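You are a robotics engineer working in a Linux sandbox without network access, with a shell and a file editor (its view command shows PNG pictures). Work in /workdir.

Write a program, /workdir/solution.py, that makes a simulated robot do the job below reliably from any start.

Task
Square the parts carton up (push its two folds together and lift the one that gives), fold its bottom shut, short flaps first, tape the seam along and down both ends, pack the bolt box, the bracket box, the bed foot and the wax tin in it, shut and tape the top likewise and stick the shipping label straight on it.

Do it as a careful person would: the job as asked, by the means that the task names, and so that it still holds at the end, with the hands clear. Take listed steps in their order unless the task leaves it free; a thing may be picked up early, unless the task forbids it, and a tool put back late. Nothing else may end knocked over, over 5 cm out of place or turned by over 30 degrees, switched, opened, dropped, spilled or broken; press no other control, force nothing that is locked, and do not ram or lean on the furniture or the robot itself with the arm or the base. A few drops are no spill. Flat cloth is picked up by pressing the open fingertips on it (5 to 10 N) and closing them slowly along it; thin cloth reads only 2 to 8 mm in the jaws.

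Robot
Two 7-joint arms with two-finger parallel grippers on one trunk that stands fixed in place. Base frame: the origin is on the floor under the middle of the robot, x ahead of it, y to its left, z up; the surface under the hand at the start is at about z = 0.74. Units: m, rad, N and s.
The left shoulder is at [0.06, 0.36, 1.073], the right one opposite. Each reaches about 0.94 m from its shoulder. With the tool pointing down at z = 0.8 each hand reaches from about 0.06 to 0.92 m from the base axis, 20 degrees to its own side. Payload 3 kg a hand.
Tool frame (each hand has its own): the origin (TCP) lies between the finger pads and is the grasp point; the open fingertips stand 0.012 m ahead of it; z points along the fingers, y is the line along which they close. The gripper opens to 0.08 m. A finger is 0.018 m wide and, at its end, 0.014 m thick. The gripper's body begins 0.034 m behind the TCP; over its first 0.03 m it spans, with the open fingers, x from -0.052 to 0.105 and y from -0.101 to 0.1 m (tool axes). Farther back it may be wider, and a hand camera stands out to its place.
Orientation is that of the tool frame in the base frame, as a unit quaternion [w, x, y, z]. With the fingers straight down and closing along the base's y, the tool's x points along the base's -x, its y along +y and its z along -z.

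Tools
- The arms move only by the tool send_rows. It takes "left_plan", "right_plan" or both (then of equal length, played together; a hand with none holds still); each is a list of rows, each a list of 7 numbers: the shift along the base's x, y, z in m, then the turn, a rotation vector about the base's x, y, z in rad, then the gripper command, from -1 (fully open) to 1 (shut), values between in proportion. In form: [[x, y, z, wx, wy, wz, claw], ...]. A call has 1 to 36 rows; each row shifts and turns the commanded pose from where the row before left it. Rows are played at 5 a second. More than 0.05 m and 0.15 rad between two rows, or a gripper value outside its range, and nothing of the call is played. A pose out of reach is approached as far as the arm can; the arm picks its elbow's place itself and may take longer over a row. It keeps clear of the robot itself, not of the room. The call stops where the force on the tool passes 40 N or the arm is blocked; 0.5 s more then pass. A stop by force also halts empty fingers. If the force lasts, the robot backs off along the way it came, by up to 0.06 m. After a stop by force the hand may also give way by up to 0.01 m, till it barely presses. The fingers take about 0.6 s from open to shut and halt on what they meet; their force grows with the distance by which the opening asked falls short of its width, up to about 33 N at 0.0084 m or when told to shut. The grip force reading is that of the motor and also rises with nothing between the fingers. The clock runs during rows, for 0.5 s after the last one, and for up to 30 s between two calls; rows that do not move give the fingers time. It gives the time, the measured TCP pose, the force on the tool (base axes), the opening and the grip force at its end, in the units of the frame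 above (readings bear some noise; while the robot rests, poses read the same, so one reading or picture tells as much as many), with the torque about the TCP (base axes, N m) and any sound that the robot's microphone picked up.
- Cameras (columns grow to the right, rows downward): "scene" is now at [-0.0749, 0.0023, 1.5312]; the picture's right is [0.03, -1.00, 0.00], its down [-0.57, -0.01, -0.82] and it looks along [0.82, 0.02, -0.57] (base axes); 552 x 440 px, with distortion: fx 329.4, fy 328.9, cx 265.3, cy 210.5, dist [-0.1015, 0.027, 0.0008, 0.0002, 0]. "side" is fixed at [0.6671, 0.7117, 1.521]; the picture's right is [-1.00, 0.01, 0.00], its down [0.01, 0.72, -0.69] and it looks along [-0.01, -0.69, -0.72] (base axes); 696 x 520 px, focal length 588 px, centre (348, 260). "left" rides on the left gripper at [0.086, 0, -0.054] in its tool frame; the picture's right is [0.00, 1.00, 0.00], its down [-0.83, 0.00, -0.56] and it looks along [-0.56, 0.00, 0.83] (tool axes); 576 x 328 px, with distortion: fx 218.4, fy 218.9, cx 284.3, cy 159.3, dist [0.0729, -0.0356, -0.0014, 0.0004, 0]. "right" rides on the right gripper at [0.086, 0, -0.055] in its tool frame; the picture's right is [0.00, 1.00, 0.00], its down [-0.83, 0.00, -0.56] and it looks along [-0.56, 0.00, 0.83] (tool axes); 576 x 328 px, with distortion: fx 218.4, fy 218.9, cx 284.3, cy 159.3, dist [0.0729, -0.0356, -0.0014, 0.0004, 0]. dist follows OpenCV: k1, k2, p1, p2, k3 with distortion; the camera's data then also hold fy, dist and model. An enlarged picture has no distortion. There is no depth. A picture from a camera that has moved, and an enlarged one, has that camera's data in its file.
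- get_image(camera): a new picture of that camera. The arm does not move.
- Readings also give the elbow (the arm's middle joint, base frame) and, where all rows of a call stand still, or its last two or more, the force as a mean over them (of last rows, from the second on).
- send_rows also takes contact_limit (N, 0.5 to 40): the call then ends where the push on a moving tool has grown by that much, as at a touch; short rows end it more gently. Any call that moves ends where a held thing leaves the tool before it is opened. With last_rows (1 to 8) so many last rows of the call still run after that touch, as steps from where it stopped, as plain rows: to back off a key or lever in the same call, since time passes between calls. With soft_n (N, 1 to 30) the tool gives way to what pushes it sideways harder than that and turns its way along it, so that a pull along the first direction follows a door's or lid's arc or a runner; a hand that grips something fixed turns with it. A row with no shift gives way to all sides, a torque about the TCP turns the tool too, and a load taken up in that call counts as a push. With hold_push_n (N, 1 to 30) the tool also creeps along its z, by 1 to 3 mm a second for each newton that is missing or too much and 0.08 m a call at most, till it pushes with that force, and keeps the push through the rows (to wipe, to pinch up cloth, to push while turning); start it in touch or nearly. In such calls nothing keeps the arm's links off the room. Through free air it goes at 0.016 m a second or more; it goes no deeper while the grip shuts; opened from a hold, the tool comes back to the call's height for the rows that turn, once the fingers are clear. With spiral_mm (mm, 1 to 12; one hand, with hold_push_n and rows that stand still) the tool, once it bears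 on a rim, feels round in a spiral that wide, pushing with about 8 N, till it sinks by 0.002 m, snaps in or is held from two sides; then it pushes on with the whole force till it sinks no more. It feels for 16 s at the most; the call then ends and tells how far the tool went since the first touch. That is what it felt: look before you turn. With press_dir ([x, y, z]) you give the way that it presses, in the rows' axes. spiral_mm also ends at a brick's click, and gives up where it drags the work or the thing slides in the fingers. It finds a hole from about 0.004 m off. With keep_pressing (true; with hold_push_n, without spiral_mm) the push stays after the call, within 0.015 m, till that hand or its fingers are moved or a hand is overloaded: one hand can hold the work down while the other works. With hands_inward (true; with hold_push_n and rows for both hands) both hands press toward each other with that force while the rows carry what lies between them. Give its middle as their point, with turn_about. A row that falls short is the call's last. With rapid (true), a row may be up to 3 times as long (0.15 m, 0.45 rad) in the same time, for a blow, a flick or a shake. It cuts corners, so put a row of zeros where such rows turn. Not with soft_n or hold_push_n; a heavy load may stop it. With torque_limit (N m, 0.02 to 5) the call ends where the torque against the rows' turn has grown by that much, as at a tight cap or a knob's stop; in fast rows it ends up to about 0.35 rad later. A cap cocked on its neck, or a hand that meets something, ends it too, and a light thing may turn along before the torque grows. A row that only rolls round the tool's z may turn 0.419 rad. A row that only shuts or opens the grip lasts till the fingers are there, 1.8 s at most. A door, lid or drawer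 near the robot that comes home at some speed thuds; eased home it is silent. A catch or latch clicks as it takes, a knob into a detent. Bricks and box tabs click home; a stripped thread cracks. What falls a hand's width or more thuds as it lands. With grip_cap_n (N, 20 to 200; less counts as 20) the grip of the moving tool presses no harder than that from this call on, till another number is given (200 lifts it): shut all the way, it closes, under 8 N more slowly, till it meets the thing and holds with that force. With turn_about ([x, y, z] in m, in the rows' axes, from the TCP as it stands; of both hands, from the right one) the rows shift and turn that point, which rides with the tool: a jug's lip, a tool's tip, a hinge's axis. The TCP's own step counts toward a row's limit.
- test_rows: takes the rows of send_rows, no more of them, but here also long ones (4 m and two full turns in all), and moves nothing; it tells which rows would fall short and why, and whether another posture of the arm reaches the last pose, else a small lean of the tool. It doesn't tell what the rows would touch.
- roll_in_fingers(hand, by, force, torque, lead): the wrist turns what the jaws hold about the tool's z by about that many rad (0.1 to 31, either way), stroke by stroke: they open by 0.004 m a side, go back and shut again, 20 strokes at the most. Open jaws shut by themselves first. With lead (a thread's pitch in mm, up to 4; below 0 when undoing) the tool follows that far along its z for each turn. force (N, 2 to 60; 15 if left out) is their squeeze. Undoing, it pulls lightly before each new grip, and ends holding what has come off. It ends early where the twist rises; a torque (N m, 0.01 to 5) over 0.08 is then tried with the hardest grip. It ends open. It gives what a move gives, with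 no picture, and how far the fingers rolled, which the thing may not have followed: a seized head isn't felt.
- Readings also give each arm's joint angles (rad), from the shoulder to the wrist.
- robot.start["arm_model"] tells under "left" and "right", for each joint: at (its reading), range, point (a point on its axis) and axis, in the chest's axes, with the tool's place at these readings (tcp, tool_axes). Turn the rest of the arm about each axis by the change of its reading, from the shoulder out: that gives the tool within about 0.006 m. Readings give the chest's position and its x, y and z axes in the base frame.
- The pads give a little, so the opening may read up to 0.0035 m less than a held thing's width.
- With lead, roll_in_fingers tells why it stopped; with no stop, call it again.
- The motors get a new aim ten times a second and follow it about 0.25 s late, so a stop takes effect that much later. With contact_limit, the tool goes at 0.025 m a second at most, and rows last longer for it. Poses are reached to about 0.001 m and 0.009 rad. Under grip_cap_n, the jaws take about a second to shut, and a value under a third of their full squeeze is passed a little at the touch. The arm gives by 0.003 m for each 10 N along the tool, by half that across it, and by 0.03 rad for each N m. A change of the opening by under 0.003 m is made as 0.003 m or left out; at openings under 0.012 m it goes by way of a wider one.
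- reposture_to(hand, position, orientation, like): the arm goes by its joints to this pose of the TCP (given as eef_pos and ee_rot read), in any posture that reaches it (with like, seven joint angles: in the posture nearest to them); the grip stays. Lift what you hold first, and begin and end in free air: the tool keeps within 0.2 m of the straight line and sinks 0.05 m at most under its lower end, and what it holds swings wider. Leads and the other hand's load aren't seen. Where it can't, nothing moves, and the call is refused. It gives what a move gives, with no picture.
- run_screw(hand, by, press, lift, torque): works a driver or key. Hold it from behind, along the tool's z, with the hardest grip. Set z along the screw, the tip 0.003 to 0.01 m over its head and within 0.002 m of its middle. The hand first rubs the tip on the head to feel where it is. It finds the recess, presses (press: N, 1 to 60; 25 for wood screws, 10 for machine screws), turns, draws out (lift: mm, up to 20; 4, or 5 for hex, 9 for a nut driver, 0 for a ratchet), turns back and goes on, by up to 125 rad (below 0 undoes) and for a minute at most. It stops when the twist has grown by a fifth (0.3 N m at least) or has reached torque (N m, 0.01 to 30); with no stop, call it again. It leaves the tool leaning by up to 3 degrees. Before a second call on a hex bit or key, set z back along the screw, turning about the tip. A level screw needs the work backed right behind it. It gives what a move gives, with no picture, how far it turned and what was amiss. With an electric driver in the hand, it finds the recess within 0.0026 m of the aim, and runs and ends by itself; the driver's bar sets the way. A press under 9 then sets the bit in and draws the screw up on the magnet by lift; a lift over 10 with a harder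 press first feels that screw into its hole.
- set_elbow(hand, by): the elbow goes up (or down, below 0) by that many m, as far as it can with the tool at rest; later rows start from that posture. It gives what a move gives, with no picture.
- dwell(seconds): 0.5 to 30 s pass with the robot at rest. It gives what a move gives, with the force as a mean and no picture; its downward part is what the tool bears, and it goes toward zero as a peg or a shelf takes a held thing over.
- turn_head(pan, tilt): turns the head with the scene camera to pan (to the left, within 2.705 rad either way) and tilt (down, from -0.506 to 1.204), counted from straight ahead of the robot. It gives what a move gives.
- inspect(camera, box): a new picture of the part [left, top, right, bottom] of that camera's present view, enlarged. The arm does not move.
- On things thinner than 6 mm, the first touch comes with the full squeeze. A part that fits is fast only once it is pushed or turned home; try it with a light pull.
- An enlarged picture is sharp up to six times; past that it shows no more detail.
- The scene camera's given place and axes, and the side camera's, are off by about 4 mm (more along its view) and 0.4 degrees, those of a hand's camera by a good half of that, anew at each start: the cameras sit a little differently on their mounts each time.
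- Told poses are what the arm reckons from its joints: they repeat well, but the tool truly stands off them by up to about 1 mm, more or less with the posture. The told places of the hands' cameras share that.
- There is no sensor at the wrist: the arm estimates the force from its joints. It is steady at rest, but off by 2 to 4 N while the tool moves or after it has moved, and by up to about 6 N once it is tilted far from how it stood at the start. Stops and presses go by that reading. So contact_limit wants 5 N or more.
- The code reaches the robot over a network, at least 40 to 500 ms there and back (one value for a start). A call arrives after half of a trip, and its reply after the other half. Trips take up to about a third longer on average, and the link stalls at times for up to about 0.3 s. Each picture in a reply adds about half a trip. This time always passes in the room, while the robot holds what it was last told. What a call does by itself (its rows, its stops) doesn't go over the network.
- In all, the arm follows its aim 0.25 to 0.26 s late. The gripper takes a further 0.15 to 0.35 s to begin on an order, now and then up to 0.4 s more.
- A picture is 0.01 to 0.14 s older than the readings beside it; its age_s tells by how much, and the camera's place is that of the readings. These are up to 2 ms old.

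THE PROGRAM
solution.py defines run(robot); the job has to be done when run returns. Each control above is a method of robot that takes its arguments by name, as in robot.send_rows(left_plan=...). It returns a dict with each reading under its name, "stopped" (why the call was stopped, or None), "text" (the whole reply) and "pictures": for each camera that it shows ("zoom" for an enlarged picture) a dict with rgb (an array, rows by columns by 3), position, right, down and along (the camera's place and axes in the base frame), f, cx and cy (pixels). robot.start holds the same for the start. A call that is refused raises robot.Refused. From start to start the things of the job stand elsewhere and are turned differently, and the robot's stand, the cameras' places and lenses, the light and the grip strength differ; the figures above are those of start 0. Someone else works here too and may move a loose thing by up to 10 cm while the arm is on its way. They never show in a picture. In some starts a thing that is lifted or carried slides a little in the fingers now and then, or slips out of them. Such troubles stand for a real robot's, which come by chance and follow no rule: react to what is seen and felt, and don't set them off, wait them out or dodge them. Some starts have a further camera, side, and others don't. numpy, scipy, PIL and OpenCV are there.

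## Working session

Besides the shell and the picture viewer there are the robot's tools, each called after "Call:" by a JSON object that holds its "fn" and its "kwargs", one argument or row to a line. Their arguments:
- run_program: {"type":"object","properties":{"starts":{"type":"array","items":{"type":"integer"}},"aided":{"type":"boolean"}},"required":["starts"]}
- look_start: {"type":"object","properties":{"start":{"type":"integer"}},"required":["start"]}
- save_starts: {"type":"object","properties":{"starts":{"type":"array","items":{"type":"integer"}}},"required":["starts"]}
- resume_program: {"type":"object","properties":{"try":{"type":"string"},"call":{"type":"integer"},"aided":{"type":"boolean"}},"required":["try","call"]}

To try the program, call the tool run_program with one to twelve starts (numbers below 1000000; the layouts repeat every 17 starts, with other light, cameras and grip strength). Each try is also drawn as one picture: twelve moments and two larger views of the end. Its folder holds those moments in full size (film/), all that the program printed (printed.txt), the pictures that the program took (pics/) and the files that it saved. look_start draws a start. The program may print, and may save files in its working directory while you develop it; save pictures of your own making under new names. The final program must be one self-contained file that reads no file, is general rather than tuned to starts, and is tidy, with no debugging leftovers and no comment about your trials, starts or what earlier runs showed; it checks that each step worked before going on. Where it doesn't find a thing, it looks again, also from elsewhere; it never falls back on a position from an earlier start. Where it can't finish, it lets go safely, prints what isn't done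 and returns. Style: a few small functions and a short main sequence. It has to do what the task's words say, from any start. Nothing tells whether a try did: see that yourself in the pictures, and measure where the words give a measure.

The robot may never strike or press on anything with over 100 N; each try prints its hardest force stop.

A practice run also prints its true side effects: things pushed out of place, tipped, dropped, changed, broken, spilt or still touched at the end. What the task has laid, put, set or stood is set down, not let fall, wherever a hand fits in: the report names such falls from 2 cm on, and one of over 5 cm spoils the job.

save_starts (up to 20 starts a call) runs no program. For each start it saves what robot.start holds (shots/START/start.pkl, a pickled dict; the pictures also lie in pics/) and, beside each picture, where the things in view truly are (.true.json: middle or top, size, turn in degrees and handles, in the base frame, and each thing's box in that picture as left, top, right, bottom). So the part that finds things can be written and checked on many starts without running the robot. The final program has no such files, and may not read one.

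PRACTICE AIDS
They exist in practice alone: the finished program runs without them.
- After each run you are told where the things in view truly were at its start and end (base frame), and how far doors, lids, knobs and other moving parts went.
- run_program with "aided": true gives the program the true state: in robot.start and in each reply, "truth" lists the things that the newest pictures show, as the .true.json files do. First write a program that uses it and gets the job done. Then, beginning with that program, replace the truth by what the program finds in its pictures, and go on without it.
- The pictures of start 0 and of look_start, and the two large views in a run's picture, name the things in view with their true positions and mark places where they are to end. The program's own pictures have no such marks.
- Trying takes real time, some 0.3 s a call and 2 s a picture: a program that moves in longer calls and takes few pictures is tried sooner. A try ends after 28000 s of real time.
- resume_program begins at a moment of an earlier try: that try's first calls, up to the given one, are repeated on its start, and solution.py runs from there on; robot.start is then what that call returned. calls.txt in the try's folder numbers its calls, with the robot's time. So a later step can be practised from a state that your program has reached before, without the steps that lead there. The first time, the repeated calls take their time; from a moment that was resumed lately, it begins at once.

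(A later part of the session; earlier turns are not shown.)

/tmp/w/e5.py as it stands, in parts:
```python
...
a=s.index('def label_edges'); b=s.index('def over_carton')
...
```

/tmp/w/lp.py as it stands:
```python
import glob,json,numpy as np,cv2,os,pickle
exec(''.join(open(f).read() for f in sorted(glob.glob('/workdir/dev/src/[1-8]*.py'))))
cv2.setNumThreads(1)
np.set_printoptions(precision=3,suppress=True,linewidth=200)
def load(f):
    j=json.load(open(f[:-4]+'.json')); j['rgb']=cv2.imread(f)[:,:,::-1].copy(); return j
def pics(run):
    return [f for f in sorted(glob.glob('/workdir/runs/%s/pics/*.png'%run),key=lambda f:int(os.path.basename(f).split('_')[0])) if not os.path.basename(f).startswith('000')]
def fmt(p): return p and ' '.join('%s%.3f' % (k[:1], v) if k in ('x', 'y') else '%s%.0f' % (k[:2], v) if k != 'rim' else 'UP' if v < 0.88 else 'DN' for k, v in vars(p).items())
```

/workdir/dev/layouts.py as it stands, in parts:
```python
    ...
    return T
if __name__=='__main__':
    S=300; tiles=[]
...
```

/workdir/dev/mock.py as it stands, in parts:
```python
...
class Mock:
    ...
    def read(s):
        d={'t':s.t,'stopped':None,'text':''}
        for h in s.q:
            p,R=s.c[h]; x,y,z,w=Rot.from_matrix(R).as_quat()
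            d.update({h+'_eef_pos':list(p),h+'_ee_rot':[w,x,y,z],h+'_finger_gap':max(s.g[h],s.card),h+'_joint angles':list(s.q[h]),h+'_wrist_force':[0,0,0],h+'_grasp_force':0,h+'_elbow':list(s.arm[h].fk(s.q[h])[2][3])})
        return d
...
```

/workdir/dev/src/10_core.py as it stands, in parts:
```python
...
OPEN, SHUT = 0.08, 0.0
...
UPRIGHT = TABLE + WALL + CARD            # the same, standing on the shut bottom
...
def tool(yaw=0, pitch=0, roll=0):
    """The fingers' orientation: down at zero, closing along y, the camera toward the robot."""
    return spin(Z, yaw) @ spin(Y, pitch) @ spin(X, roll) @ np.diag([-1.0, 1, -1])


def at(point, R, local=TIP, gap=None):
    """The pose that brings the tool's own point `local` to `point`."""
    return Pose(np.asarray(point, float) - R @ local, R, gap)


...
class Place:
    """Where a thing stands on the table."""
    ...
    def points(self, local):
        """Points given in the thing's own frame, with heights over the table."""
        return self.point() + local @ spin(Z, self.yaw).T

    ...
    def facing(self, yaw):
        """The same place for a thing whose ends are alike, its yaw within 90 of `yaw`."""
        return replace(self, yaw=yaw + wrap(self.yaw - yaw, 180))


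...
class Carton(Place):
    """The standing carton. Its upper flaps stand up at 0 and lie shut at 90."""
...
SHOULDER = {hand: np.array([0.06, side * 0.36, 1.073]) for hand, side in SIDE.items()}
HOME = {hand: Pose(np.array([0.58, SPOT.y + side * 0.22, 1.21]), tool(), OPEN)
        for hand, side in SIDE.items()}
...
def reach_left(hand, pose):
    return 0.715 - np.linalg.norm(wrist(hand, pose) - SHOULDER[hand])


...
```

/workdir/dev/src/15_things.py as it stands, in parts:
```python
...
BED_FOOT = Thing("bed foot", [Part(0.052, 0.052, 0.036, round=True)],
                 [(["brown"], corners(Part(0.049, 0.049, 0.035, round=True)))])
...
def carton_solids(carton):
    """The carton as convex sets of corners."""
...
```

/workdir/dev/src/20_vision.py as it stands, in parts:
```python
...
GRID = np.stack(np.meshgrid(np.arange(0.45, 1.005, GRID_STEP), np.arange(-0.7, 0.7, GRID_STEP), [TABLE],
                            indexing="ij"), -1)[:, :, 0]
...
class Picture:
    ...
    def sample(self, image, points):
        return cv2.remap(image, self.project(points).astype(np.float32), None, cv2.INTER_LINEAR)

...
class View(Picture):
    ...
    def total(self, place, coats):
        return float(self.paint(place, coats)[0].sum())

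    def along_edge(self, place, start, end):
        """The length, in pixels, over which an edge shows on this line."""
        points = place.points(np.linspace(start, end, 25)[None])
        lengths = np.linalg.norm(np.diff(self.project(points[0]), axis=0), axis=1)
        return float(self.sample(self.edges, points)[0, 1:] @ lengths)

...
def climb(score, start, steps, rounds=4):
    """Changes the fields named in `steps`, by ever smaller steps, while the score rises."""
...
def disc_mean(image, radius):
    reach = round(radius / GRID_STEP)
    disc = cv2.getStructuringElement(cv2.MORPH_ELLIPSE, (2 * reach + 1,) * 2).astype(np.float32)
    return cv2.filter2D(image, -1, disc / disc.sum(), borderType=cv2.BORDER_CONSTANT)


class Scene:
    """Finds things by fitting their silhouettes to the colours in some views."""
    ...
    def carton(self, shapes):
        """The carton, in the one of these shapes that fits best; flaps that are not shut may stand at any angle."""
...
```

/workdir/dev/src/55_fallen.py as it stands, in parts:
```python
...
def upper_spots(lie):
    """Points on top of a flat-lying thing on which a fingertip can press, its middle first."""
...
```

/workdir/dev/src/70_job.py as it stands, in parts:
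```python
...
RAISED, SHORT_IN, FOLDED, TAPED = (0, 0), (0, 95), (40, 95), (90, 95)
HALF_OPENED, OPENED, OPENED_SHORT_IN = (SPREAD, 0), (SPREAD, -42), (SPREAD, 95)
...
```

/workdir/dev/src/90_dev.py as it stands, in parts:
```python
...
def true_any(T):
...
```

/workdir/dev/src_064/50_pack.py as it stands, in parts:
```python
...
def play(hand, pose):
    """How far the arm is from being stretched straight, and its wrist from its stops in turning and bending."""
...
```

View /workdir/runs/068_start224/film.png

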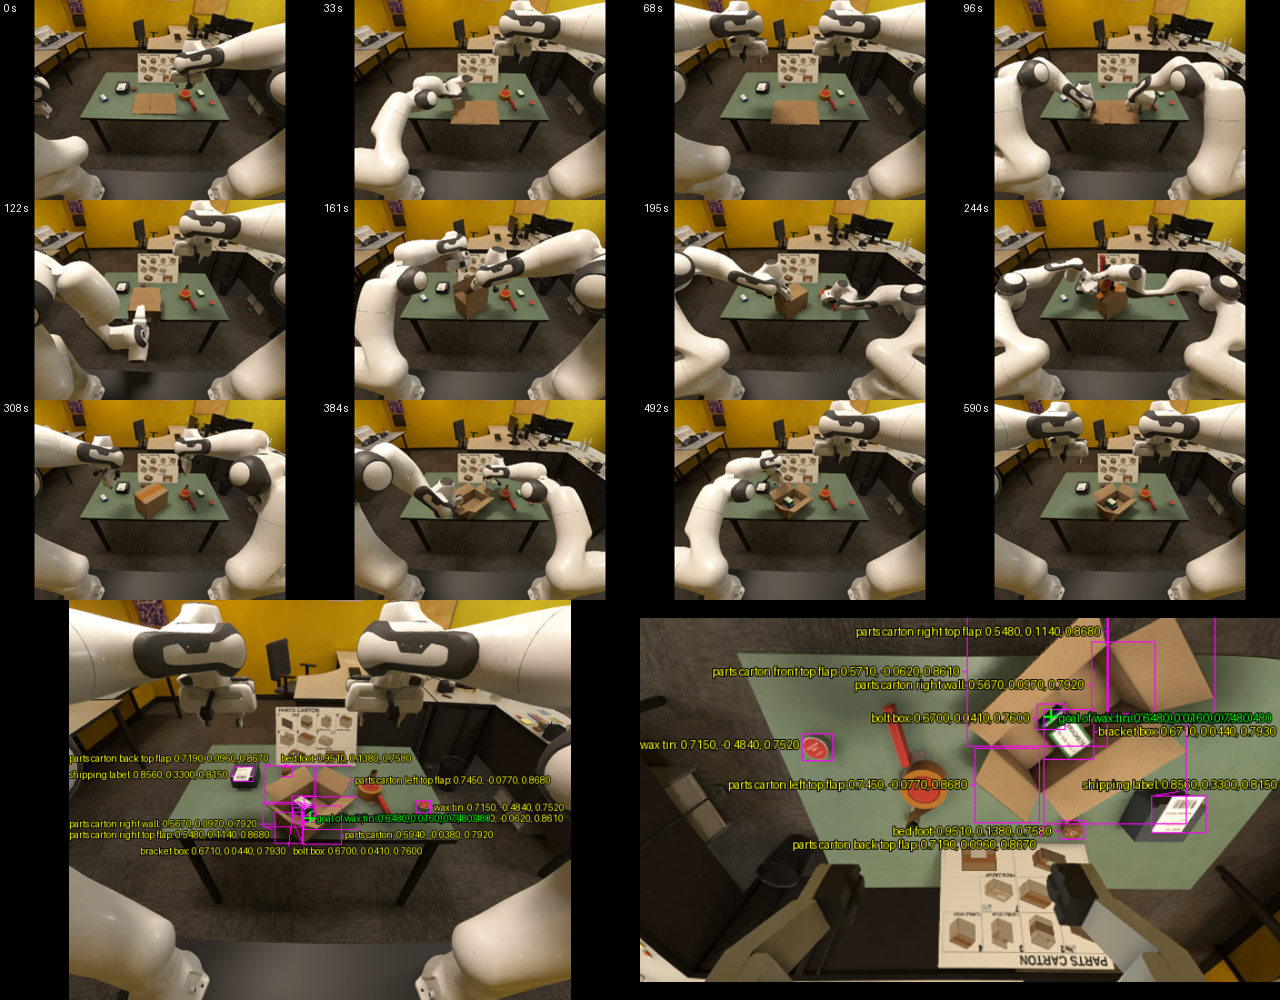

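```bash
cd /workdir; cat dev/src/90_dev.py | head -120; cat dev/src/55_fallen.py; ls runs/068_start224/pics | grep png | tr '\n' ' '
```

```text
# ================================================================ development harness
import pickle, time, sys, os
np.set_printoptions(precision=3, suppress=True, linewidth=200)
_LOG = open('log.txt', 'w')
def log(*a): print(*a, file=_LOG, flush=True)
FIRST = 0; LAST = 99; EXTRA_CAMS = (); CALLS = [0]
_move = Rig.move
def _logged(self, *a, **k):
    try:
        _move(self, *a, **k)
    except Snag as e:
        f = sys._getframe(1)
        while f.f_code.co_name in ('both', 'travel', 'grip', 'press', '_press_logged', 'feel_end', 'press_roller', '<lambda>'): f = f.f_back
        log('!  STOP', f.f_code.co_name, f.f_lineno, 'call', CALLS[0], str(e)[:200]); raise
    finally:
        f = sys._getframe(1)
        while f.f_code.co_name in ('both', 'travel', 'grip', 'press', '_press_logged', 'feel_end', 'press_roller', '<lambda>'): f = f.f_back
        o = '.%5.1f #%d %s%s' % (self.state['t'], CALLS[0], f.f_code.co_name[:12], '' if sys._getframe(1) is f else '/' + sys._getframe(1).f_code.co_name[:2])
        show = False
        for h in SIDE:
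            if h in k:
                F = np.array(self.state[h + '_wrist_force']); e = (self.pose(h).p - self.aim[h].p) * 1e3
                r = Rotation.from_matrix(self.pose(h).R @ self.aim[h].R.T).magnitude()
                if np.abs(F).max() > 5 or np.abs(e).max() > 2.5 or r > 0.04 or sys._getframe(1).f_code.co_name == 'grip':
                    show = True
                    o += ' %s F%d,%d,%d e%.0f,%.0f,%.0f g%.1f' % (h[0], *F.round(), *e, self.gap(h) * 1e3) + (' r%.2f' % r if r > 0.04 else '')
        snd = [l for l in self.state['text'].split('\n') if 'sound' in l or 'short' in l]
        if show or snd: log(('!' if snd else '') + o, *[x[:100] for x in snd])
Rig.move = _logged
_N = [0]; TRUTH = {}; SEEN = {}
def _pictures(self, cameras):
    T = {}; P = {}
    for c in (*cameras, *(EXTRA_CAMS if len(cameras) > 1 else ())):
        r = self.robot.get_image(camera=c); t = r.get('truth') or []
        for x in (t.get('things', []) if isinstance(t, dict) else t): T[x['name']] = x
        P[c] = r['pictures'][c]
    _N[0] += 1; TRUTH.clear(); TRUTH.update(T); tag = sys._getframe(1).f_code.co_name
    pickle.dump((P, T, {h: (*self.pose(h)[:2], self.gap(h)) for h in SIDE}, STEP[0]), open('L%02d_%s.pkl' % (_N[0], STEP[0]), 'wb'))
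    o = ''
    for k, x in T.items():
        if 'centre' in x and 'tilt' in x and not k.startswith('parts carton'):
            v = np.r_[x['centre'], x['yaw'], x['tilt']]
            if k in SEEN and (np.abs(v - SEEN[k])[:3].max() > 0.004 or abs(v[4] - SEEN[k][4]) > 5): o += ' | %s %.3f,%.3f,%.3f y%.0f t%.0f' % (k, *v)
            SEEN[k] = v
    if 'parts carton' in T: o = fmt(true_any(T)) + o
    log('%5.1f #%d L%02d %s %s' % (self.state['t'], CALLS[0], _N[0], STEP[0] + ('' if tag == 'scenes' else '*'), o))
    return [P[c] for c in cameras]
Rig.pictures = _pictures
def true_any(T):
    f = T['parts carton']; c = np.array(f['centre'])
    a = next((v['now'] if ('left' in k or 'right' in k) else 180 - v['now'] for k, v in T.items() if k.endswith('wall') and 'now' in v), None)
    if not 60 < f['tilt'] < 120:
        p = Place(*c[:2], f['yaw']).facing(90); a = 0 if a is None else a
        return Lying(*p.point(-0.075 * cos(a))[:2], p.yaw, a)
    a = 88 if a is None else a
    n = spin(Z, f['yaw']) @ Y
    n = n * np.sign(n @ (np.mean([v.get('centre', v.get('top')) for k, v in T.items() if k.startswith('parts carton ') and 'front' not in k] or [c], 0) - c))
    down = c[2] > 0.83; u = np.cross(n, Z) * (1 if down else -1)
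    m = c + HALF_W * (n * sin(a) + u * cos(a)); w = 'bottom' if down else 'top'
    def mean(*names):
        v = [T['parts carton %s %s flap' % (k, w)]['now'] for k in names if 'parts carton %s %s flap' % (k, w) in T]
        return float(np.mean(v)) if v else 90.
    return Carton(m[0], m[1], f['yaw'], UPSIDE_DOWN if down else UPRIGHT, mean('front', 'back'), mean('left', 'right'), a - 90).facing(-45)
def fmt(p): return ' '.join('%s%.3f' % (k[:1], v) if k in ('x', 'y') else '%s%.0f' % (k[:2], v) if k != 'rim' else 'UP' if v < 0.88 else 'DN' for k, v in vars(p).items())
_see=Job.see_carton
def _see_logged(self, *stages):
    f = _see(self, *stages); o = '   saw ' + fmt(f).replace(' sk0', '')
    if 'parts carton' in TRUTH:
        c = true_any(TRUTH); e = 1e3 * (f.x - c.x), 1e3 * (f.y - c.y), wrap(f.yaw - c.yaw, 180)
        o = ('!' if np.hypot(*e[:2]) > 6 or abs(e[2]) > 3 or type(f) != type(c) else ' ') + '  saw %s e%.0f,%.0f,%.1f' % (fmt(f).split(' ', 3)[3].replace(' sk0', ''), *e)
    log(o); return f
Job.see_carton = _see_logged
def _err(thing, p):
    x = TRUTH.get(thing.name)
    if not x or not p: return None
    return 1e3 * (p.x - x['centre'][0]), 1e3 * (p.y - x['centre'][1]), wrap(p.yaw - x['yaw'], 360 if thing is GUN else 180) * (len(thing.headings) > 1)
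_find = Job.find
def _find_logged(self, thing, scene):
    r = _find(self, thing, scene); p = r and r[1]; e = _err(thing, p)
    if r and (r[0] is not thing or thing is GUN and self.gun_rest and not p.near(self.gun_rest, 0.02, 10, 360)): log('!  FALLEN', thing.name, [w is r[0] for w in (thing, *FALLEN.get(thing.name, []))].index(True), len(scene.views), fmt(p))
    elif e and (np.hypot(*e[:2]) > 12 or abs(e[2]) > 8): log('!  found', thing.name, 'e%.0f,%.0f,%.0f' % e)
    return r
Job.find = _find_logged
_near = Scene.thing_near
def _near_logged(self, thing, place):
    p = _near(self, thing, place); e = _err(FEEDER if thing is STUCK_LABEL else thing, p)
    log('   near', thing.name, p and 'moved %.0f,%.0f,%.0f' % (1e3 * (p.x - place.x), 1e3 * (p.y - place.y), p.yaw - place.yaw), 'e%.1f,%.1f,%.1f' % e if e else ''); return p
Scene.thing_near = _near_logged
for _name, _st in (('seam', [(a, 0) for a in np.linspace(-0.09, 0.09, 10)]), ('tape_down_ends', [(sd * 0.1136, d) for sd in (1, -1) for d in (0.015, 0.025, 0.04, 0.055)])):
    def _w(self, c, f=getattr(Scene, _name), st=_st, n=_name):
        log('  ', n, *['%d' % (100 * self.yellowing(c, *a)) for a in st]); return f(self, c)
    setattr(Scene, _name, _w)
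_pack = pack
def pack(job, item):
    if job.contents is not None:
        next(job.scenes()); c = job.scene.contents(job.scene.carton([Carton(0, 0, 0, job.rim, *OPENED)]))
        log('   changed', (np.abs(c - job.contents).max(axis=3) > 0.15).mean(axis=(1, 2)).round(2))
    return _pack(job, item)
STEPS = [(n, partial(pack, item=st.keywords['item']) if isinstance(st, partial) else st) for n, st in STEPS]
_see_hold = see_hold; TOP = [0]; _climb = climb
def climb(*a):
    r = _climb(*a); TOP[0] = r[0]; return r
_see_label = see_label
def see_label(rig, label):
    p = _see_label(rig, label); e = _err(FEEDER, p); log('   label', e and 'e%.1f,%.1f,%.1f' % e, 'm%.2f' % TOP[0]); return p
_make_room = make_room
def make_room(job, place):
    log('!  CRAMPED', fmt(place)); _make_room(job, place)
for _name in 'tip_over', 'drag', 'hang_and_lay', 'drag_shut':
    def _w(*a, f=globals()[_name], n=_name):
        log('!  ' + n, *[fmt(x) for x in a if isinstance(x, Place)]); return f(*a)
    globals()[_name] = _w
def true_hold(rig):
    x = TRUTH.get(GUN.name)
    if not x: return ''
    P = rig.pose('right'); fr = P.R @ tool(90, -67).T; c, h = [1e3 * fr.T @ (np.array(v) - P.p) for v in (x['centre'], x['handles'][0])]
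    return 'true al%.1f y%.1f sag%.1f' % (11 - (c[2] + h[2]) / 2, c[1], -np.degrees(np.arctan2(h[1] - c[1], h[2] - c[2])))
def see_hold(rig, start, **k):


# ---------------------------------------------------------------- things that have fallen

HANDLE_END = -0.138                      # held here, the gun swings down between the fingers
HANGING = 0.292                          # how far it then hangs down


def plan_fingertip(ways, place, parts, obstacles):
    """The hand and its poses for the best of these (points, cost) ways, which begin clear of the thing."""
    options = []
    for (points, cost), hand, yaw, lean in product(ways, SIDE, range(0, 360, 20), range(-60, 61, 15)):
        path = [at(point, tool(yaw, lean), (-0.009 * np.sign(lean), 0, 0.012), SHUT) for point in points]
        room = room_at(hand, path[1], [*obstacles, (place, parts)])
        if room > 0:
            room = min(room, *(room_at(hand, pose, obstacles) for pose in path))
        if room > 0:
            options.append((min(room, 0.012) + 0.1 * room - 0.00004 * abs(lean) - cost, hand, path))
    if not options:
        raise Cramped(place)
    return max(options, key=itemgetter(0))[1:]


def tip_over(rig, lie, place, obstacles):
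    """Pushes over a thing that stands on edge, to a side on which it has room to land."""
    part, ways = lie.parts[0], []
    for side in 1, -1:
        landing = [each._replace(width=each.height, across=part.across + side * (part.width + each.height) / 2)
                   for each in lie.parts]
        points = outline(place, landing)
        if distances(points, obstacles).min() > 0.005:
            push = 0.75 * part.height
            arc = [(-part.width * cos(a) + push * sin(a) - 0.012, part.width * sin(a) + push * cos(a))
                   for a in (0, 20, 40, 58)]
            beside = arc[0][0] - 0.017
            path = [(beside, part.height + 0.035), (beside, push), *arc, (arc[-1][0], push + 0.07)]
            ways.append(([place.point(0.7 * part.along, part.across + side * (part.width / 2 + across), TABLE + height)
                          for across, height in path], 0.05 * abs(points[:, 0].mean() - 0.76)))
    hand, path = plan_fingertip(ways, place, lie.parts, obstacles)
    rig.travel(1.05, **{hand: path[0]})
    rig.move(speed=0.012, **{hand: path[1:]})


def upper_spots(lie):
    """Points on top of a flat-lying thing on which a fingertip can press, its middle first."""
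    main, handle = lie.parts[0], lie.parts[-1]
    if lie.name == GUN.name:
        spots = [*corners(main._replace(round=True), -0.012)[1::6],
                 *((along, handle.across, handle.height) for along in (-0.06, -0.13))]
    else:
        spots = corners(main, -0.007)[1::2]
    return np.array([(main.along, main.across, main.height), *spots])


def drag(rig, lie, place, goal, obstacles):
    """Presses on a flat-lying thing, as near to its middle as a hand gets, and draws it to `goal`."""
    spots = place.points(upper_spots(lie))
    ways = [([spot + 0.04 * Z, spot + 0.016 * Z, spot, spot + share * (goal.point() - place.point())],
             0.15 * np.linalg.norm(spot - spots[0]) - 0.01 * share) for spot, share in product(spots, (1, 0.4))]
    hand, (above, _, touch, end) = plan_fingertip(ways, place, lie.parts, obstacles)
    rig.travel(1.05, **{hand: above})
    rig.set_down([hand], touch.p[2] - 0.01)
    rig.press(hand, rig.aim[hand], 0.005)
    rig.move(speed=0.012, **{hand: [shifted(rig.aim[hand], end.p - touch.p + up * Z) for up in (0, 0.05)]})


def laying_down(rest, flip):
    """Poses that swing the hanging gun's head forward, and bring its handle back and down."""
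    return [Pose(rest.point(HANDLE_END + 0.26 * (1 - sin(a)), HANDLE.across, TABLE + 0.029 * sin(a) + HANGING * cos(a)),
                 spin(Z, rest.yaw) @ spin(Y, a / 4 - 45) @ tool(flip)) for a in range(10, 91, 10)]


def plan_hanging(lie, gun, obstacles):
    """The room for the right hand at the end of the handle, the hand's pose there and its turn against the gun."""
    options = []
    for flip, lean in product((0, 180), range(-30, 31, 15)):
        pick = Pose(gun.point(HANDLE_END, lie.parts[2].across, TABLE + 0.029), tool(gun.yaw + flip, lean))
        room = room_at("right", pick, [*obstacles, (gun, lie.parts[:2])])
        options.append((min(room, 0.015) - 0.00005 * abs(lean), pick, flip + 180 * (lie is GUN_ON_BACK)))
    return max(options, key=itemgetter(0))


def within_reach(lie, gun, obstacles):
    """The place nearby to which the gun is best drawn, for the right hand to get at the end of its handle."""
    def clearance(place):
        return min(distances(outline(place, lie.parts), obstacles).min(), 0.01)

    def merit(goal):
        return plan_hanging(lie, goal, obstacles)[0] + clearance(goal) - 0.02 * goal.distance(gun)

    goals = [Place(gun.x + x, gun.y + y, gun.yaw)
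             for x, y in product(np.arange(-0.3, 0.11, 0.03), np.arange(-0.18, 0.13, 0.03))]
    goals = [goal for goal in goals if goal.x > min(0.64, gun.x - 0.001)
             and all(clearance(gun.toward(goal, share)) > 0 for share in (0.25, 0.5, 0.75, 1))]
    best = max(goals, key=merit, default=gun)
    if merit(best) < min(merit(gun) + 0.04, 0.007):
        raise Cramped(gun)
    return best


def hang_and_lay(rig, pick, path):
    """Lifts the gun by the end of its handle till it hangs, and lays it down along `path`."""
    rig.move(right=[shifted(pick, 0.03 * Z), pick], speed=0.015)
    grip_handle(rig)
    rig.move(right=shifted(pick, 0.2 * Z), speed=0.02)
    rig.travel(TABLE + HANGING + 0.06, right=path[0])
    rig.move(right=path, speed=0.02)
    rig.grip("right", 0.06)
    rig.move(right=shifted(path[-1], 0.06 * Z), speed=0.02)
000_left.png 000_right.png 000_scene.png 000_side.png 002_left.png 003_right.png 006_left.png 007_right.png 013_left.png 014_right.png 017_left.png 020_left.png 028_left.png 029_right.png 038_left.png 039_right.png 047_left.png 048_right.png 063_left.png 064_right.png 076_left.png 077_right.png 084_left.png 085_right.png 093_left.png 094_right.png 103_right.png 108_right.png 111_right.png 115_right.png 128_right.png 152_right.png 164_left.png 165_right.png 168_left.png 169_right.png 171_left.png 172_right.png 182_left.png 183_right.png 192_left.png 193_right.png 200_left.png 201_right.png 208_left.png 209_right.png 211_left.png 214_left.png 223_left.png 224_right.png 227_right.png 230_right.png 238_left.png 239_right.png 250_left.png 251_right.png 261_left.png 262_right.png 273_left.png 274_right.png 285_left.png 286_right.png 297_left.png 298_right.png 
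```

```bash
cd /workdir; python3 - <<'E'
import cv2,numpy as np
n=['013_left','017_left','020_left','028_left','038_left','238_left','250_left','261_left','273_left','285_left']
T=[]
for k in n:
    im=cv2.imread(f'runs/068_start224/pics/{k}.png'); cv2.putText(im,k,(5,20),0,0.6,(0,255,255),2); T.append(im)
cv2.imwrite('/tmp/a.png',np.vstack([np.hstack(T[i:i+2]) for i in range(0,len(T),2)]))
E
awk '$1>=8 && $1<=42' runs/068_start224/calls.txt | awk '{printf "%s:%s[%d] ", $1, substr($4,1,3), $2}'; echo;  awk '$1>=205' runs/068_start224/calls.txt | awk '{printf "%s:%s[%d] ", $1, substr($4,1,3), $2}'
```

```text
8:sen[12] 9:sen[13] 10:sen[17] 11:get[17] 12:get[17] 13:sen[26] 14:get[26] 15:sen[28] 16:sen[30] 17:get[30] 18:sen[32] 19:sen[34] 20:sen[35] 21:sen[37] 22:sen[41] 23:get[42] 24:get[42] 25:sen[54] 26:sen[57] 27:sen[58] 28:sen[61] 29:sen[67] 30:get[67] 31:get[67] 32:sen[77] 33:sen[83] 34:sen[87] 35:sen[90] 36:get[90] 37:get[90] 38:sen[94] 39:sen[96] 40:sen[99] 41:sen[102] 42:sen[103] 
205:sen[468] 206:sen[469] 207:sen[472] 208:sen[473] 209:sen[475] 210:sen[476] 211:sen[480] 212:get[480] 213:get[480] 214:sen[491] 215:sen[492] 216:sen[494] 217:sen[496] 218:sen[498] 219:sen[499] 220:sen[501] 221:sen[505] 222:get[505] 223:get[505] 224:sen[516] 225:sen[517] 226:sen[519] 227:sen[520] 228:sen[523] 229:sen[524] 230:sen[526] 231:sen[528] 232:sen[531] 233:get[531] 234:get[531] 235:sen[541] 236:sen[543] 237:sen[545] 238:sen[546] 239:sen[548] 240:sen[550] 241:sen[551] 242:sen[553] 243:sen[555] 244:get[556] 245:get[556] 246:sen[566] 247:sen[567] 248:sen[569] 249:sen[570] 250:sen[573] 251:sen[574] 252:sen[576] 253:sen[577] 254:sen[581] 255:get[581] 256:get[581] 257:sen[590] 
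```

View /tmp/a.png

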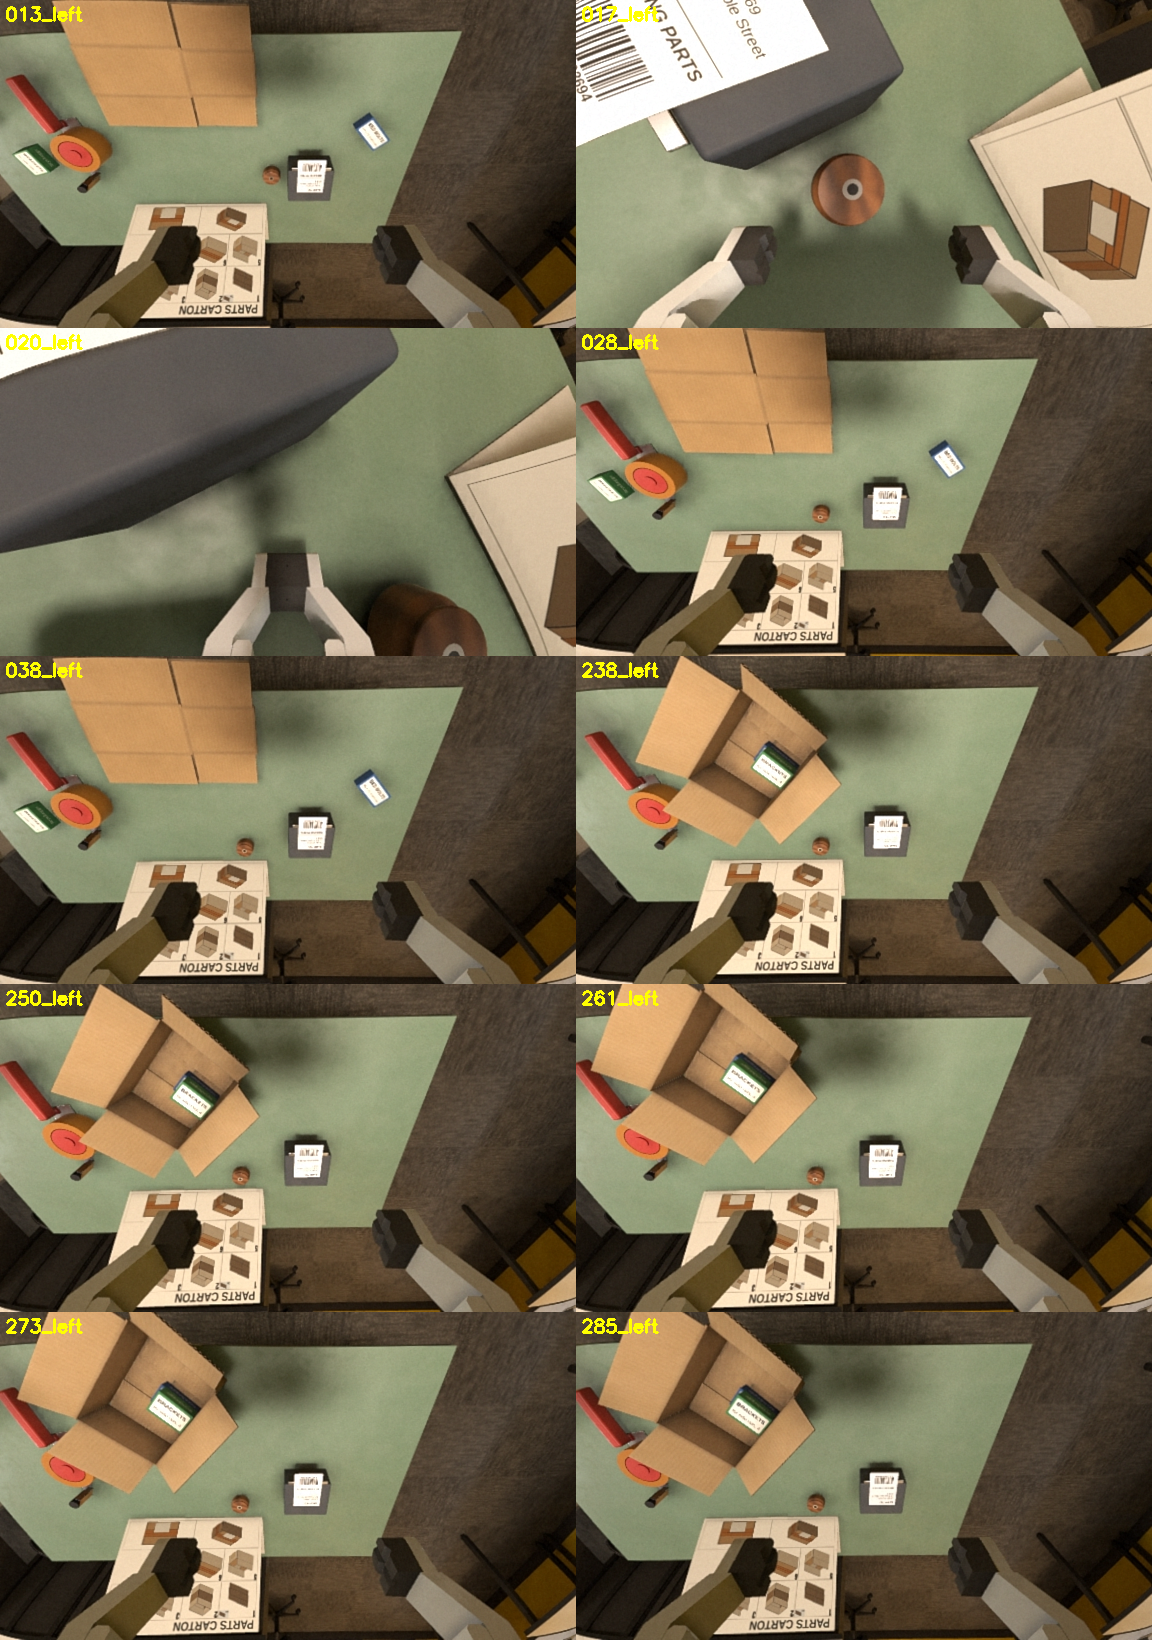

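```bash
cd /workdir; nproc; cat > /tmp/w/g1.py <<'E'
exec(open('/tmp/w/lp.py').read())
place=Place(0.951,0.138,0); lie=BED_FOOT
spots=place.points(upper_spots(lie))
best=[]
for spot in spots:
    for yaw in range(0,360,5):
        for lean in range(-70,71,5):
            p=at(spot,tool(yaw,lean),(-0.009*np.sign(lean),0,0.012),SHUT)
            best.append((play('left',p),reach_left('left',p),yaw,lean,*spot.round(3)))
best.sort(reverse=True)
for b in best[:8]: print(np.array(b))
print(np.linalg.norm(spots-SHOULDER['left'],axis=1))
E
python3 /tmp/w/g1.py; ls -d runs/06[0-4]_* | wc -l; ls runs/064_start53; grep -h -o "| \(bolt box\|bracket box\|bed foot\|wax tin\) [0-9.,-]* y[-0-9]* t[0-9]*" runs/0[56]*/log.txt | awk '{split($4,a,","); if (a[1]>0.88) print}' | sort | uniq -c | sort -k5 | tail -40
```

```text
2
[  0.004   0.004 190.     70.      0.933   0.144   0.776]
[  0.004   0.004  10.    -70.      0.933   0.144   0.776]
[  0.004   0.004 325.    -70.      0.933   0.144   0.776]
[  0.004   0.004 320.    -70.      0.933   0.144   0.776]
[  0.003   0.003 190.     70.      0.932   0.138   0.776]
[  0.003   0.003  10.    -70.      0.932   0.138   0.776]
[  0.003   0.003 320.    -70.      0.932   0.138   0.776]
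[  0.003   0.003 325.    -70.      0.932   0.138   0.776]
[0.965 0.983 0.98  0.976 0.97  0.964 0.958 0.953 0.949 0.947 0.948 0.95  0.955 0.96  0.967 0.973 0.978 0.981 0.983]
27
L01_lay_out.pkl
L02_lay_out.pkl
L03_lay_out.pkl
L04_gather.pkl
L05_gather.pkl
L06_gather.pkl
L07_square.pkl
L08_square.pkl
L09_stand.pkl
L10_shut.pkl
L11_shut.pkl
L12_tape.pkl
L13_tape.pkl
L14_tape.pkl
L15_tape.pkl
L16_tape.pkl
L17_tape.pkl
L18_tape.pkl
L19_tape.pkl
L20_tape.pkl
L21_tape.pkl
L22_tape.pkl
L23_tape.pkl
L24_tape.pkl
L25_tape.pkl
L26_tape.pkl
L27_tape.pkl
L28_turn.pkl
L29_turn.pkl
L30_spread.pkl
L31_spread.pkl
L32_spread.pkl
L33_packbol.pkl
L34_packbol.pkl
L35_packbol.pkl
L36_packbra.pkl
L37_packbra.pkl
L38_packbra.pkl
L39_packbed.pkl
L40_packbed.pkl
L41_packbed.pkl
L42_packwax.pkl
L43_packwax.pkl
L44_packwax.pkl
L45_shut.pkl
L46_shut.pkl
L47_tape.pkl
L48_tape.pkl
L49_tape.pkl
L50_tape.pkl
L51_tape.pkl
L52_tape.pkl
L53_tape.pkl
L54_tape.pkl
L55_label.pkl
L56_label.pkl
L57_label.pkl
L58_label.pkl
calls.txt
film
film.png
log.txt
pics
printed.txt
solution.py
      1 | bed foot 0.889,0.244,0.758 y-160 t0
      1 | bed foot 0.898,0.222,0.760 y117 t9
      1 | bed foot 0.925,0.224,0.758 y-160 t0
      1 | bed foot 0.927,0.220,0.761 y-163 t9
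      1 | bolt box 0.936,0.178,0.756 y133 t0
      1 | bolt box 0.938,0.172,0.756 y143 t0
      1 | bolt box 0.973,0.171,0.756 y132 t0
```

```bash
cd /workdir; cat > /tmp/w/c1.py <<'E'
# regression of the open-carton fit against truth
import sys,re
exec(open('/tmp/w/lp.py').read())
src=open('/workdir/dev/src/90_dev.py').read()
exec(src[src.index('def true_any'):src.index('def fmt')])
def cases(pattern):
    for f in sorted(glob.glob('/workdir/runs/'+pattern)):
        P,T,H,step=pickle.load(open(f,'rb'))
        if len(P)<2 or 'parts carton' not in T: continue
        if np.linalg.norm(H['left'][0]-HOME['left'].p)>0.02: continue
        yield f,P,T,true_any(T)
E
cat > /tmp/w/c2.py <<'E'
exec(open('/tmp/w/c1.py').read())
n=0
for f,P,T,c in cases('06[0-4]_*/L*_shut.pkl'):
    if c.rim<0.88:
        g=lambda k:T.get('parts carton %s top flap'%k,{}).get('now',np.nan)
        print(f[14:],fmt(c),'F%.0f B%.0f L%.0f R%.0f'%(g('front'),g('back'),g('left'),g('right')))
E
python3 /tmp/w/c2.py | head -90
```

```text
062_start42/L40_shut.pkl x0.659 y0.045 ya-46 UP lo-64 sh92 sk-2 F-63 B-64 L90 R94
062_start42/L41_shut.pkl x0.660 y0.044 ya-45 UP lo36 sh92 sk-2 F33 B39 L90 R94
062_start43/L56_shut.pkl x0.656 y0.037 ya-44 UP lo-66 sh94 sk-3 F-66 B-65 L90 R97
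062_start43/L57_shut.pkl x0.662 y0.041 ya-45 UP lo35 sh94 sk-3 F30 B41 L90 R96
062_start44/L42_shut.pkl x0.643 y0.075 ya-45 UP lo-63 sh92 sk-2 F-63 B-63 L89 R95
062_start44/L43_shut.pkl x0.643 y0.075 ya-44 UP lo35 sh92 sk-2 F32 B37 L89 R94
062_start48/L40_shut.pkl x0.665 y0.043 ya-44 UP lo-64 sh92 sk-3 F-62 B-65 L90 R95
062_start48/L41_shut.pkl x0.664 y0.042 ya-43 UP lo36 sh92 sk-3 F34 B37 L90 R95
062_start49/L44_shut.pkl x0.660 y0.040 ya-44 UP lo-64 sh93 sk-2 F-64 B-64 L89 R97
062_start49/L45_shut.pkl x0.662 y0.042 ya-44 UP lo39 sh93 sk-2 F37 B41 L89 R97
062_start50/L78_shut.pkl x0.658 y0.039 ya-45 UP lo-64 sh93 sk-3 F-64 B-64 L90 R96
062_start50/L79_shut.pkl x0.660 y0.041 ya-45 UP lo37 sh93 sk-3 F35 B39 L90 R95
062_start52/L37_shut.pkl x0.658 y0.042 ya-45 UP lo-64 sh92 sk-2 F-64 B-63 L90 R95
062_start52/L38_shut.pkl x0.658 y0.041 ya-45 UP lo36 sh92 sk-2 F33 B39 L89 R95
064_start53/L45_shut.pkl x0.659 y0.038 ya-45 UP lo-64 sh93 sk-2 F-63 B-65 L91 R95
064_start53/L46_shut.pkl x0.658 y0.038 ya-45 UP lo36 sh93 sk-2 F32 B39 L91 R95
064_start54/L39_shut.pkl x0.659 y0.038 ya-44 UP lo-64 sh92 sk-2 F-64 B-64 L90 R94
064_start54/L40_shut.pkl x0.660 y0.038 ya-44 UP lo36 sh92 sk-2 F33 B39 L90 R94
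064_start55/L48_shut.pkl x0.660 y0.045 ya-46 UP lo-64 sh92 sk-2 F-64 B-64 L88 R96
064_start55/L49_shut.pkl x0.661 y0.045 ya-46 UP lo37 sh92 sk-2 F35 B39 L88 R96
064_start56/L41_shut.pkl x0.661 y0.040 ya-44 UP lo-64 sh93 sk-2 F-64 B-64 L91 R95
064_start56/L42_shut.pkl x0.662 y0.039 ya-44 UP lo36 sh93 sk-2 F35 B37 L91 R95
064_start57/L42_shut.pkl x0.643 y0.074 ya-45 UP lo-65 sh94 sk-2 F-64 B-66 L91 R97
064_start57/L43_shut.pkl x0.643 y0.076 ya-44 UP lo37 sh94 sk-2 F34 B40 L91 R97
064_start58/L53_shut.pkl x0.641 y0.071 ya-43 UP lo-64 sh92 sk-3 F-63 B-64 L90 R95
064_start58/L54_shut.pkl x0.642 y0.071 ya-43 UP lo37 sh92 sk-3 F35 B38 L90 R95
064_start59/L37_shut.pkl x0.665 y0.045 ya-44 UP lo-64 sh92 sk-2 F-63 B-64 L92 R93
064_start59/L38_shut.pkl x0.665 y0.046 ya-43 UP lo37 sh92 sk-2 F36 B39 L92 R93
064_start60/L37_shut.pkl x0.665 y0.045 ya-44 UP lo-63 sh93 sk-2 F-63 B-64 L92 R94
064_start60/L38_shut.pkl x0.667 y0.047 ya-44 UP lo37 sh93 sk-2 F37 B37 L92 R94
064_start61/L59_shut.pkl x0.640 y0.073 ya-45 UP lo-64 sh92 sk-3 F-64 B-64 L91 R94
064_start61/L60_shut.pkl x0.641 y0.075 ya-44 UP lo35 sh92 sk-3 F31 B38 L91 R94
064_start63/L34_shut.pkl x0.663 y0.048 ya-44 UP lo-63 sh92 sk-2 F-63 B-64 L90 R94
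064_start63/L35_shut.pkl x0.662 y0.047 ya-43 UP lo38 sh92 sk-2 F37 B39 L90 R94
064_start64/L53_shut.pkl x0.659 y0.043 ya-46 UP lo-64 sh92 sk-2 F-63 B-65 L91 R94
064_start64/L54_shut.pkl x0.659 y0.043 ya-46 UP lo37 sh92 sk-2 F35 B39 L91 R93
```

```bash
cd /workdir; cat > /tmp/w/c3.py <<'E'
exec(open('/tmp/w/c1.py').read())
import time
def fit(self, shapes, variants):
    evidence = [view.evidence(["brown"], view.known) for view in self.views]
    def covered(carton, images=evidence):
        solids = carton_solids(carton)
        return sum(view.total(carton, [(solid, image) for solid in solids]) for view, image in zip(self.views, images))
    brown = sum(view.sample(image, GRID) for view, image in zip(self.views, evidence))
    x, y, _ = GRID.reshape(-1, 3)[disc_mean(brown, 0.12).argmax()]
    roughs=[]
    for shape in shapes:
        _, centred = climb(covered, replace(shape, x=x, y=y), dict(x=0.02, y=0.02), 1)
        roughs.append(max((climb(covered, replace(centred, yaw=yaw), dict(x=0.016, y=0.016, yaw=8), 3) for yaw in range(0, 180, 30)), key=itemgetter(0))[1])
    out=[]
    for wo,wc,ws,prior in variants:
        fits=[]
        for shape,rough in zip(shapes,roughs):
            def score(carton):
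                flaps = carton_solids(carton)[1:]; s=covered(carton)
                for flap in flaps:
                    for view in self.views:
                        s+=wo*view.along_edge(carton,*flap[1::2])
                        if wc: s+=wc*view.along_edge(carton,*flap[0::2])
                        if ws: s+=ws*(view.along_edge(carton,*flap[:2])+view.along_edge(carton,*flap[2:]))
                return s-prior*(abs(carton.long_flaps-shape.long_flaps)+abs(carton.short_flaps-shape.short_flaps))
            fits.append(climb(score, rough, dict(x=0.006, y=0.006, yaw=3, long_flaps=16, short_flaps=16)))
        out.append((max(fits,key=itemgetter(0))[1].facing(-45),[round(f[0]) for f in fits]))
    return out
V=[(4,0,0,0),(4,4,0,0),(4,4,4,0),(4,0,0,15)]
st=(RAISED, SHORT_IN, FOLDED, OPENED, OPENED_SHORT_IN)
def report(name,pictures,c):
    s=Scene(pictures); r=fit(s,[Carton(0,0,0,c.rim,*x) for x in st],V)
    print(name,'%3.0f,%3.0f'%(c.long_flaps,c.short_flaps),' | '.join('%3.0f,%3.0f,%2.0f l%3.0f s%3.0f'%(1e3*(f.x-c.x),1e3*(f.y-c.y),f.yaw-c.yaw,f.long_flaps-c.long_flaps,f.short_flaps-c.short_flaps) for f,_ in r),r[0][1],flush=True)
if __name__=='__main__':
    k=int(sys.argv[1])
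    if k==0:
        for n,c in (302,Carton(0.657,0.035,-44,UPRIGHT,-64,92)),(312,Carton(0.679,0.057,-45,UPRIGHT,-64,92)):
            report('217/%d'%n,[load('/workdir/runs/068_start217/pics/%d_left.png'%n),load('/workdir/runs/068_start217/pics/%d_right.png'%(n+1))],c)
    C=[x for x in cases('06[0-4]_*/L*_shut.pkl') if x[3].long_flaps<-30]
    for f,P,T,c in C[k::2]: report(f[14:29],[P['left'],P['right']],c)
E
time (python3 /tmp/w/c3.py 0 > /tmp/o0 & python3 /tmp/w/c3.py 1 > /tmp/o1; wait); cat /tmp/o0 /tmp/o1
```

```text
217/302 -64, 92  -4,-10,-0 l 14 s  1 |   3, -1,-0 l  3 s  1 |   3, -1,-0 l  3 s -1 |   3, -1,-0 l  3 s  1 [23833, 28654, 19123, 28320, 28478]
217/312 -64, 92  -9,-10,-0 l 28 s  1 |  -9,-10,-0 l 28 s  1 |  -0, -1, 0 l -1 s  1 |  -9,-10,-0 l 28 s  3 [22733, 27885, 17880, 27265, 27310]
062_start42/L40 -64, 92  -1, -0, 1 l  5 s -3 |  -1, -0, 0 l  5 s -2 |   0, -1, 0 l  4 s -3 |  -1, -0, 1 l  5 s -1 [23678, 28720, 19045, 29235, 29374]
062_start44/L42 -63, 92  -1,  0, 2 l -2 s  3 |  -1,  0, 2 l -2 s  3 |  -1,  0, 1 l -2 s  3 |  -1,  0, 2 l -2 s  3 [23245, 27896, 19547, 27540, 28034]
062_start49/L44 -64, 93   1,  2,-0 l -3 s  0 |  -1, -0, 0 l -1 s  0 |  -1, -0, 0 l -1 s  0 |   1,  2,-0 l -3 s  2 [24120, 29563, 22596, 29584, 29653]
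062_start52/L37 -64, 92  -5, -1, 0 l  4 s -1 |  -1,  1, 1 l -1 s -1 |  -2,  1, 0 l -0 s -1 |  -1,  1, 1 l -1 s  1 [23535, 29308, 19527, 29241, 29226]
064_start54/L39 -64, 92  -1, -1, 0 l -5 s  1 |  -1, -2, 0 l -5 s  1 |  -1, -2, 0 l -5 s  1 |  -1, -1, 0 l -5 s  3 [23558, 29211, 19701, 29189, 29227]
064_start56/L41 -64, 93  -1, -0, 0 l -1 s -0 |  -1, -0, 0 l -1 s -0 |  -1, -0, 0 l -1 s  1 |  -1, -0, 0 l -1 s  2 [24054, 29533, 19534, 29541, 29573]
064_start58/L53 -64, 92  -1, -0, 0 l -0 s -1 |  -1, -0, 0 l -0 s -1 |  -1, -0, 0 l -0 s -1 |   1,  1, 0 l -1 s  1 [23950, 28552, 19811, 28050, 28520]
064_start60/L37 -63, 93   1,  3, 0 l  2 s  1 |   1,  3, 0 l  2 s  1 |   1,  3,-0 l  2 s -1 |   2,  4, 2 l -2 s  2 [22470, 28891, 19134, 28989, 28895]
064_start63/L34 -63, 92   5,  4, 1 l -6 s  3 |   3,  2,-0 l -2 s  2 |   2,  2, 0 l -2 s  2 |   4,  4, 0 l -4 s  3 [23008, 28312, 19110, 28296, 28349]
062_start43/L56 -66, 94   1, -0,-0 l -2 s  1 |   1, -0,-0 l -2 s  1 |   1, -0,-0 l -2 s  1 |  -1, -1, 0 l  1 s  1 [23316, 29818, 19935, 25940, 29814]
062_start48/L40 -64, 92  -2,  1, 1 l  1 s -2 |  -0,  1, 1 l  1 s  0 |   0,  2, 1 l -1 s -0 |   1,  3, 1 l -1 s  2 [23711, 29035, 19414, 29680, 29742]
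062_start50/L78 -64, 93   1,  2, 1 l -5 s  3 |  -1, -0, 0 l -1 s  2 |  -1, -0,-0 l -1 s  2 |  -1, -0, 0 l -1 s  2 [24542, 29790, 19568, 29955, 29832]
064_start53/L45 -64, 93  -5, -6, 0 l  8 s  2 |  -2, -2, 1 l  3 s  2 |  -0, -2, 1 l  3 s  2 |  -0, -3, 1 l  3 s  2 [22343, 26709, 18727, 26190, 26701]
064_start55/L48 -64, 92   0,  1, 0 l -1 s  1 |   1,  1, 0 l -1 s  1 |   1,  1, 0 l -1 s  1 |   2,  1, 0 l -1 s  3 [23294, 29324, 19462, 29296, 29356]
064_start57/L42 -65, 94  -2,  2, 1 l -0 s -1 |  -2,  2, 1 l -0 s -1 |  -2,  2, 1 l -0 s -1 |  -2,  2, 1 l -0 s  1 [23846, 29352, 19755, 28942, 29390]
064_start59/L37 -64, 92  -1,  1, 0 l  3 s -0 |  -1,  1, 0 l  3 s -0 |  -1,  1, 0 l  3 s -3 |   2,  2, 0 l -1 s  1 [23885, 28904, 19511, 28984, 28796]
064_start61/L59 -64, 92  -3, -2, 1 l  4 s  0 |  -2, -2, 1 l  3 s  0 |  -2, -2, 1 l  3 s -2 |  -1, -2, 1 l  1 s  2 [23058, 28126, 19142, 27733, 28068]
064_start64/L53 -64, 92  -1, -1, 0 l -1 s  1 |  -1, -2, 0 l -1 s  1 |  -1, -2, 0 l -1 s  1 |  -1, -1, 0 l -1 s  3 [23981, 30185, 22461, 30236, 30282]
real	0m41.161s
user	1m14.227s
sys	0m0.280s
```

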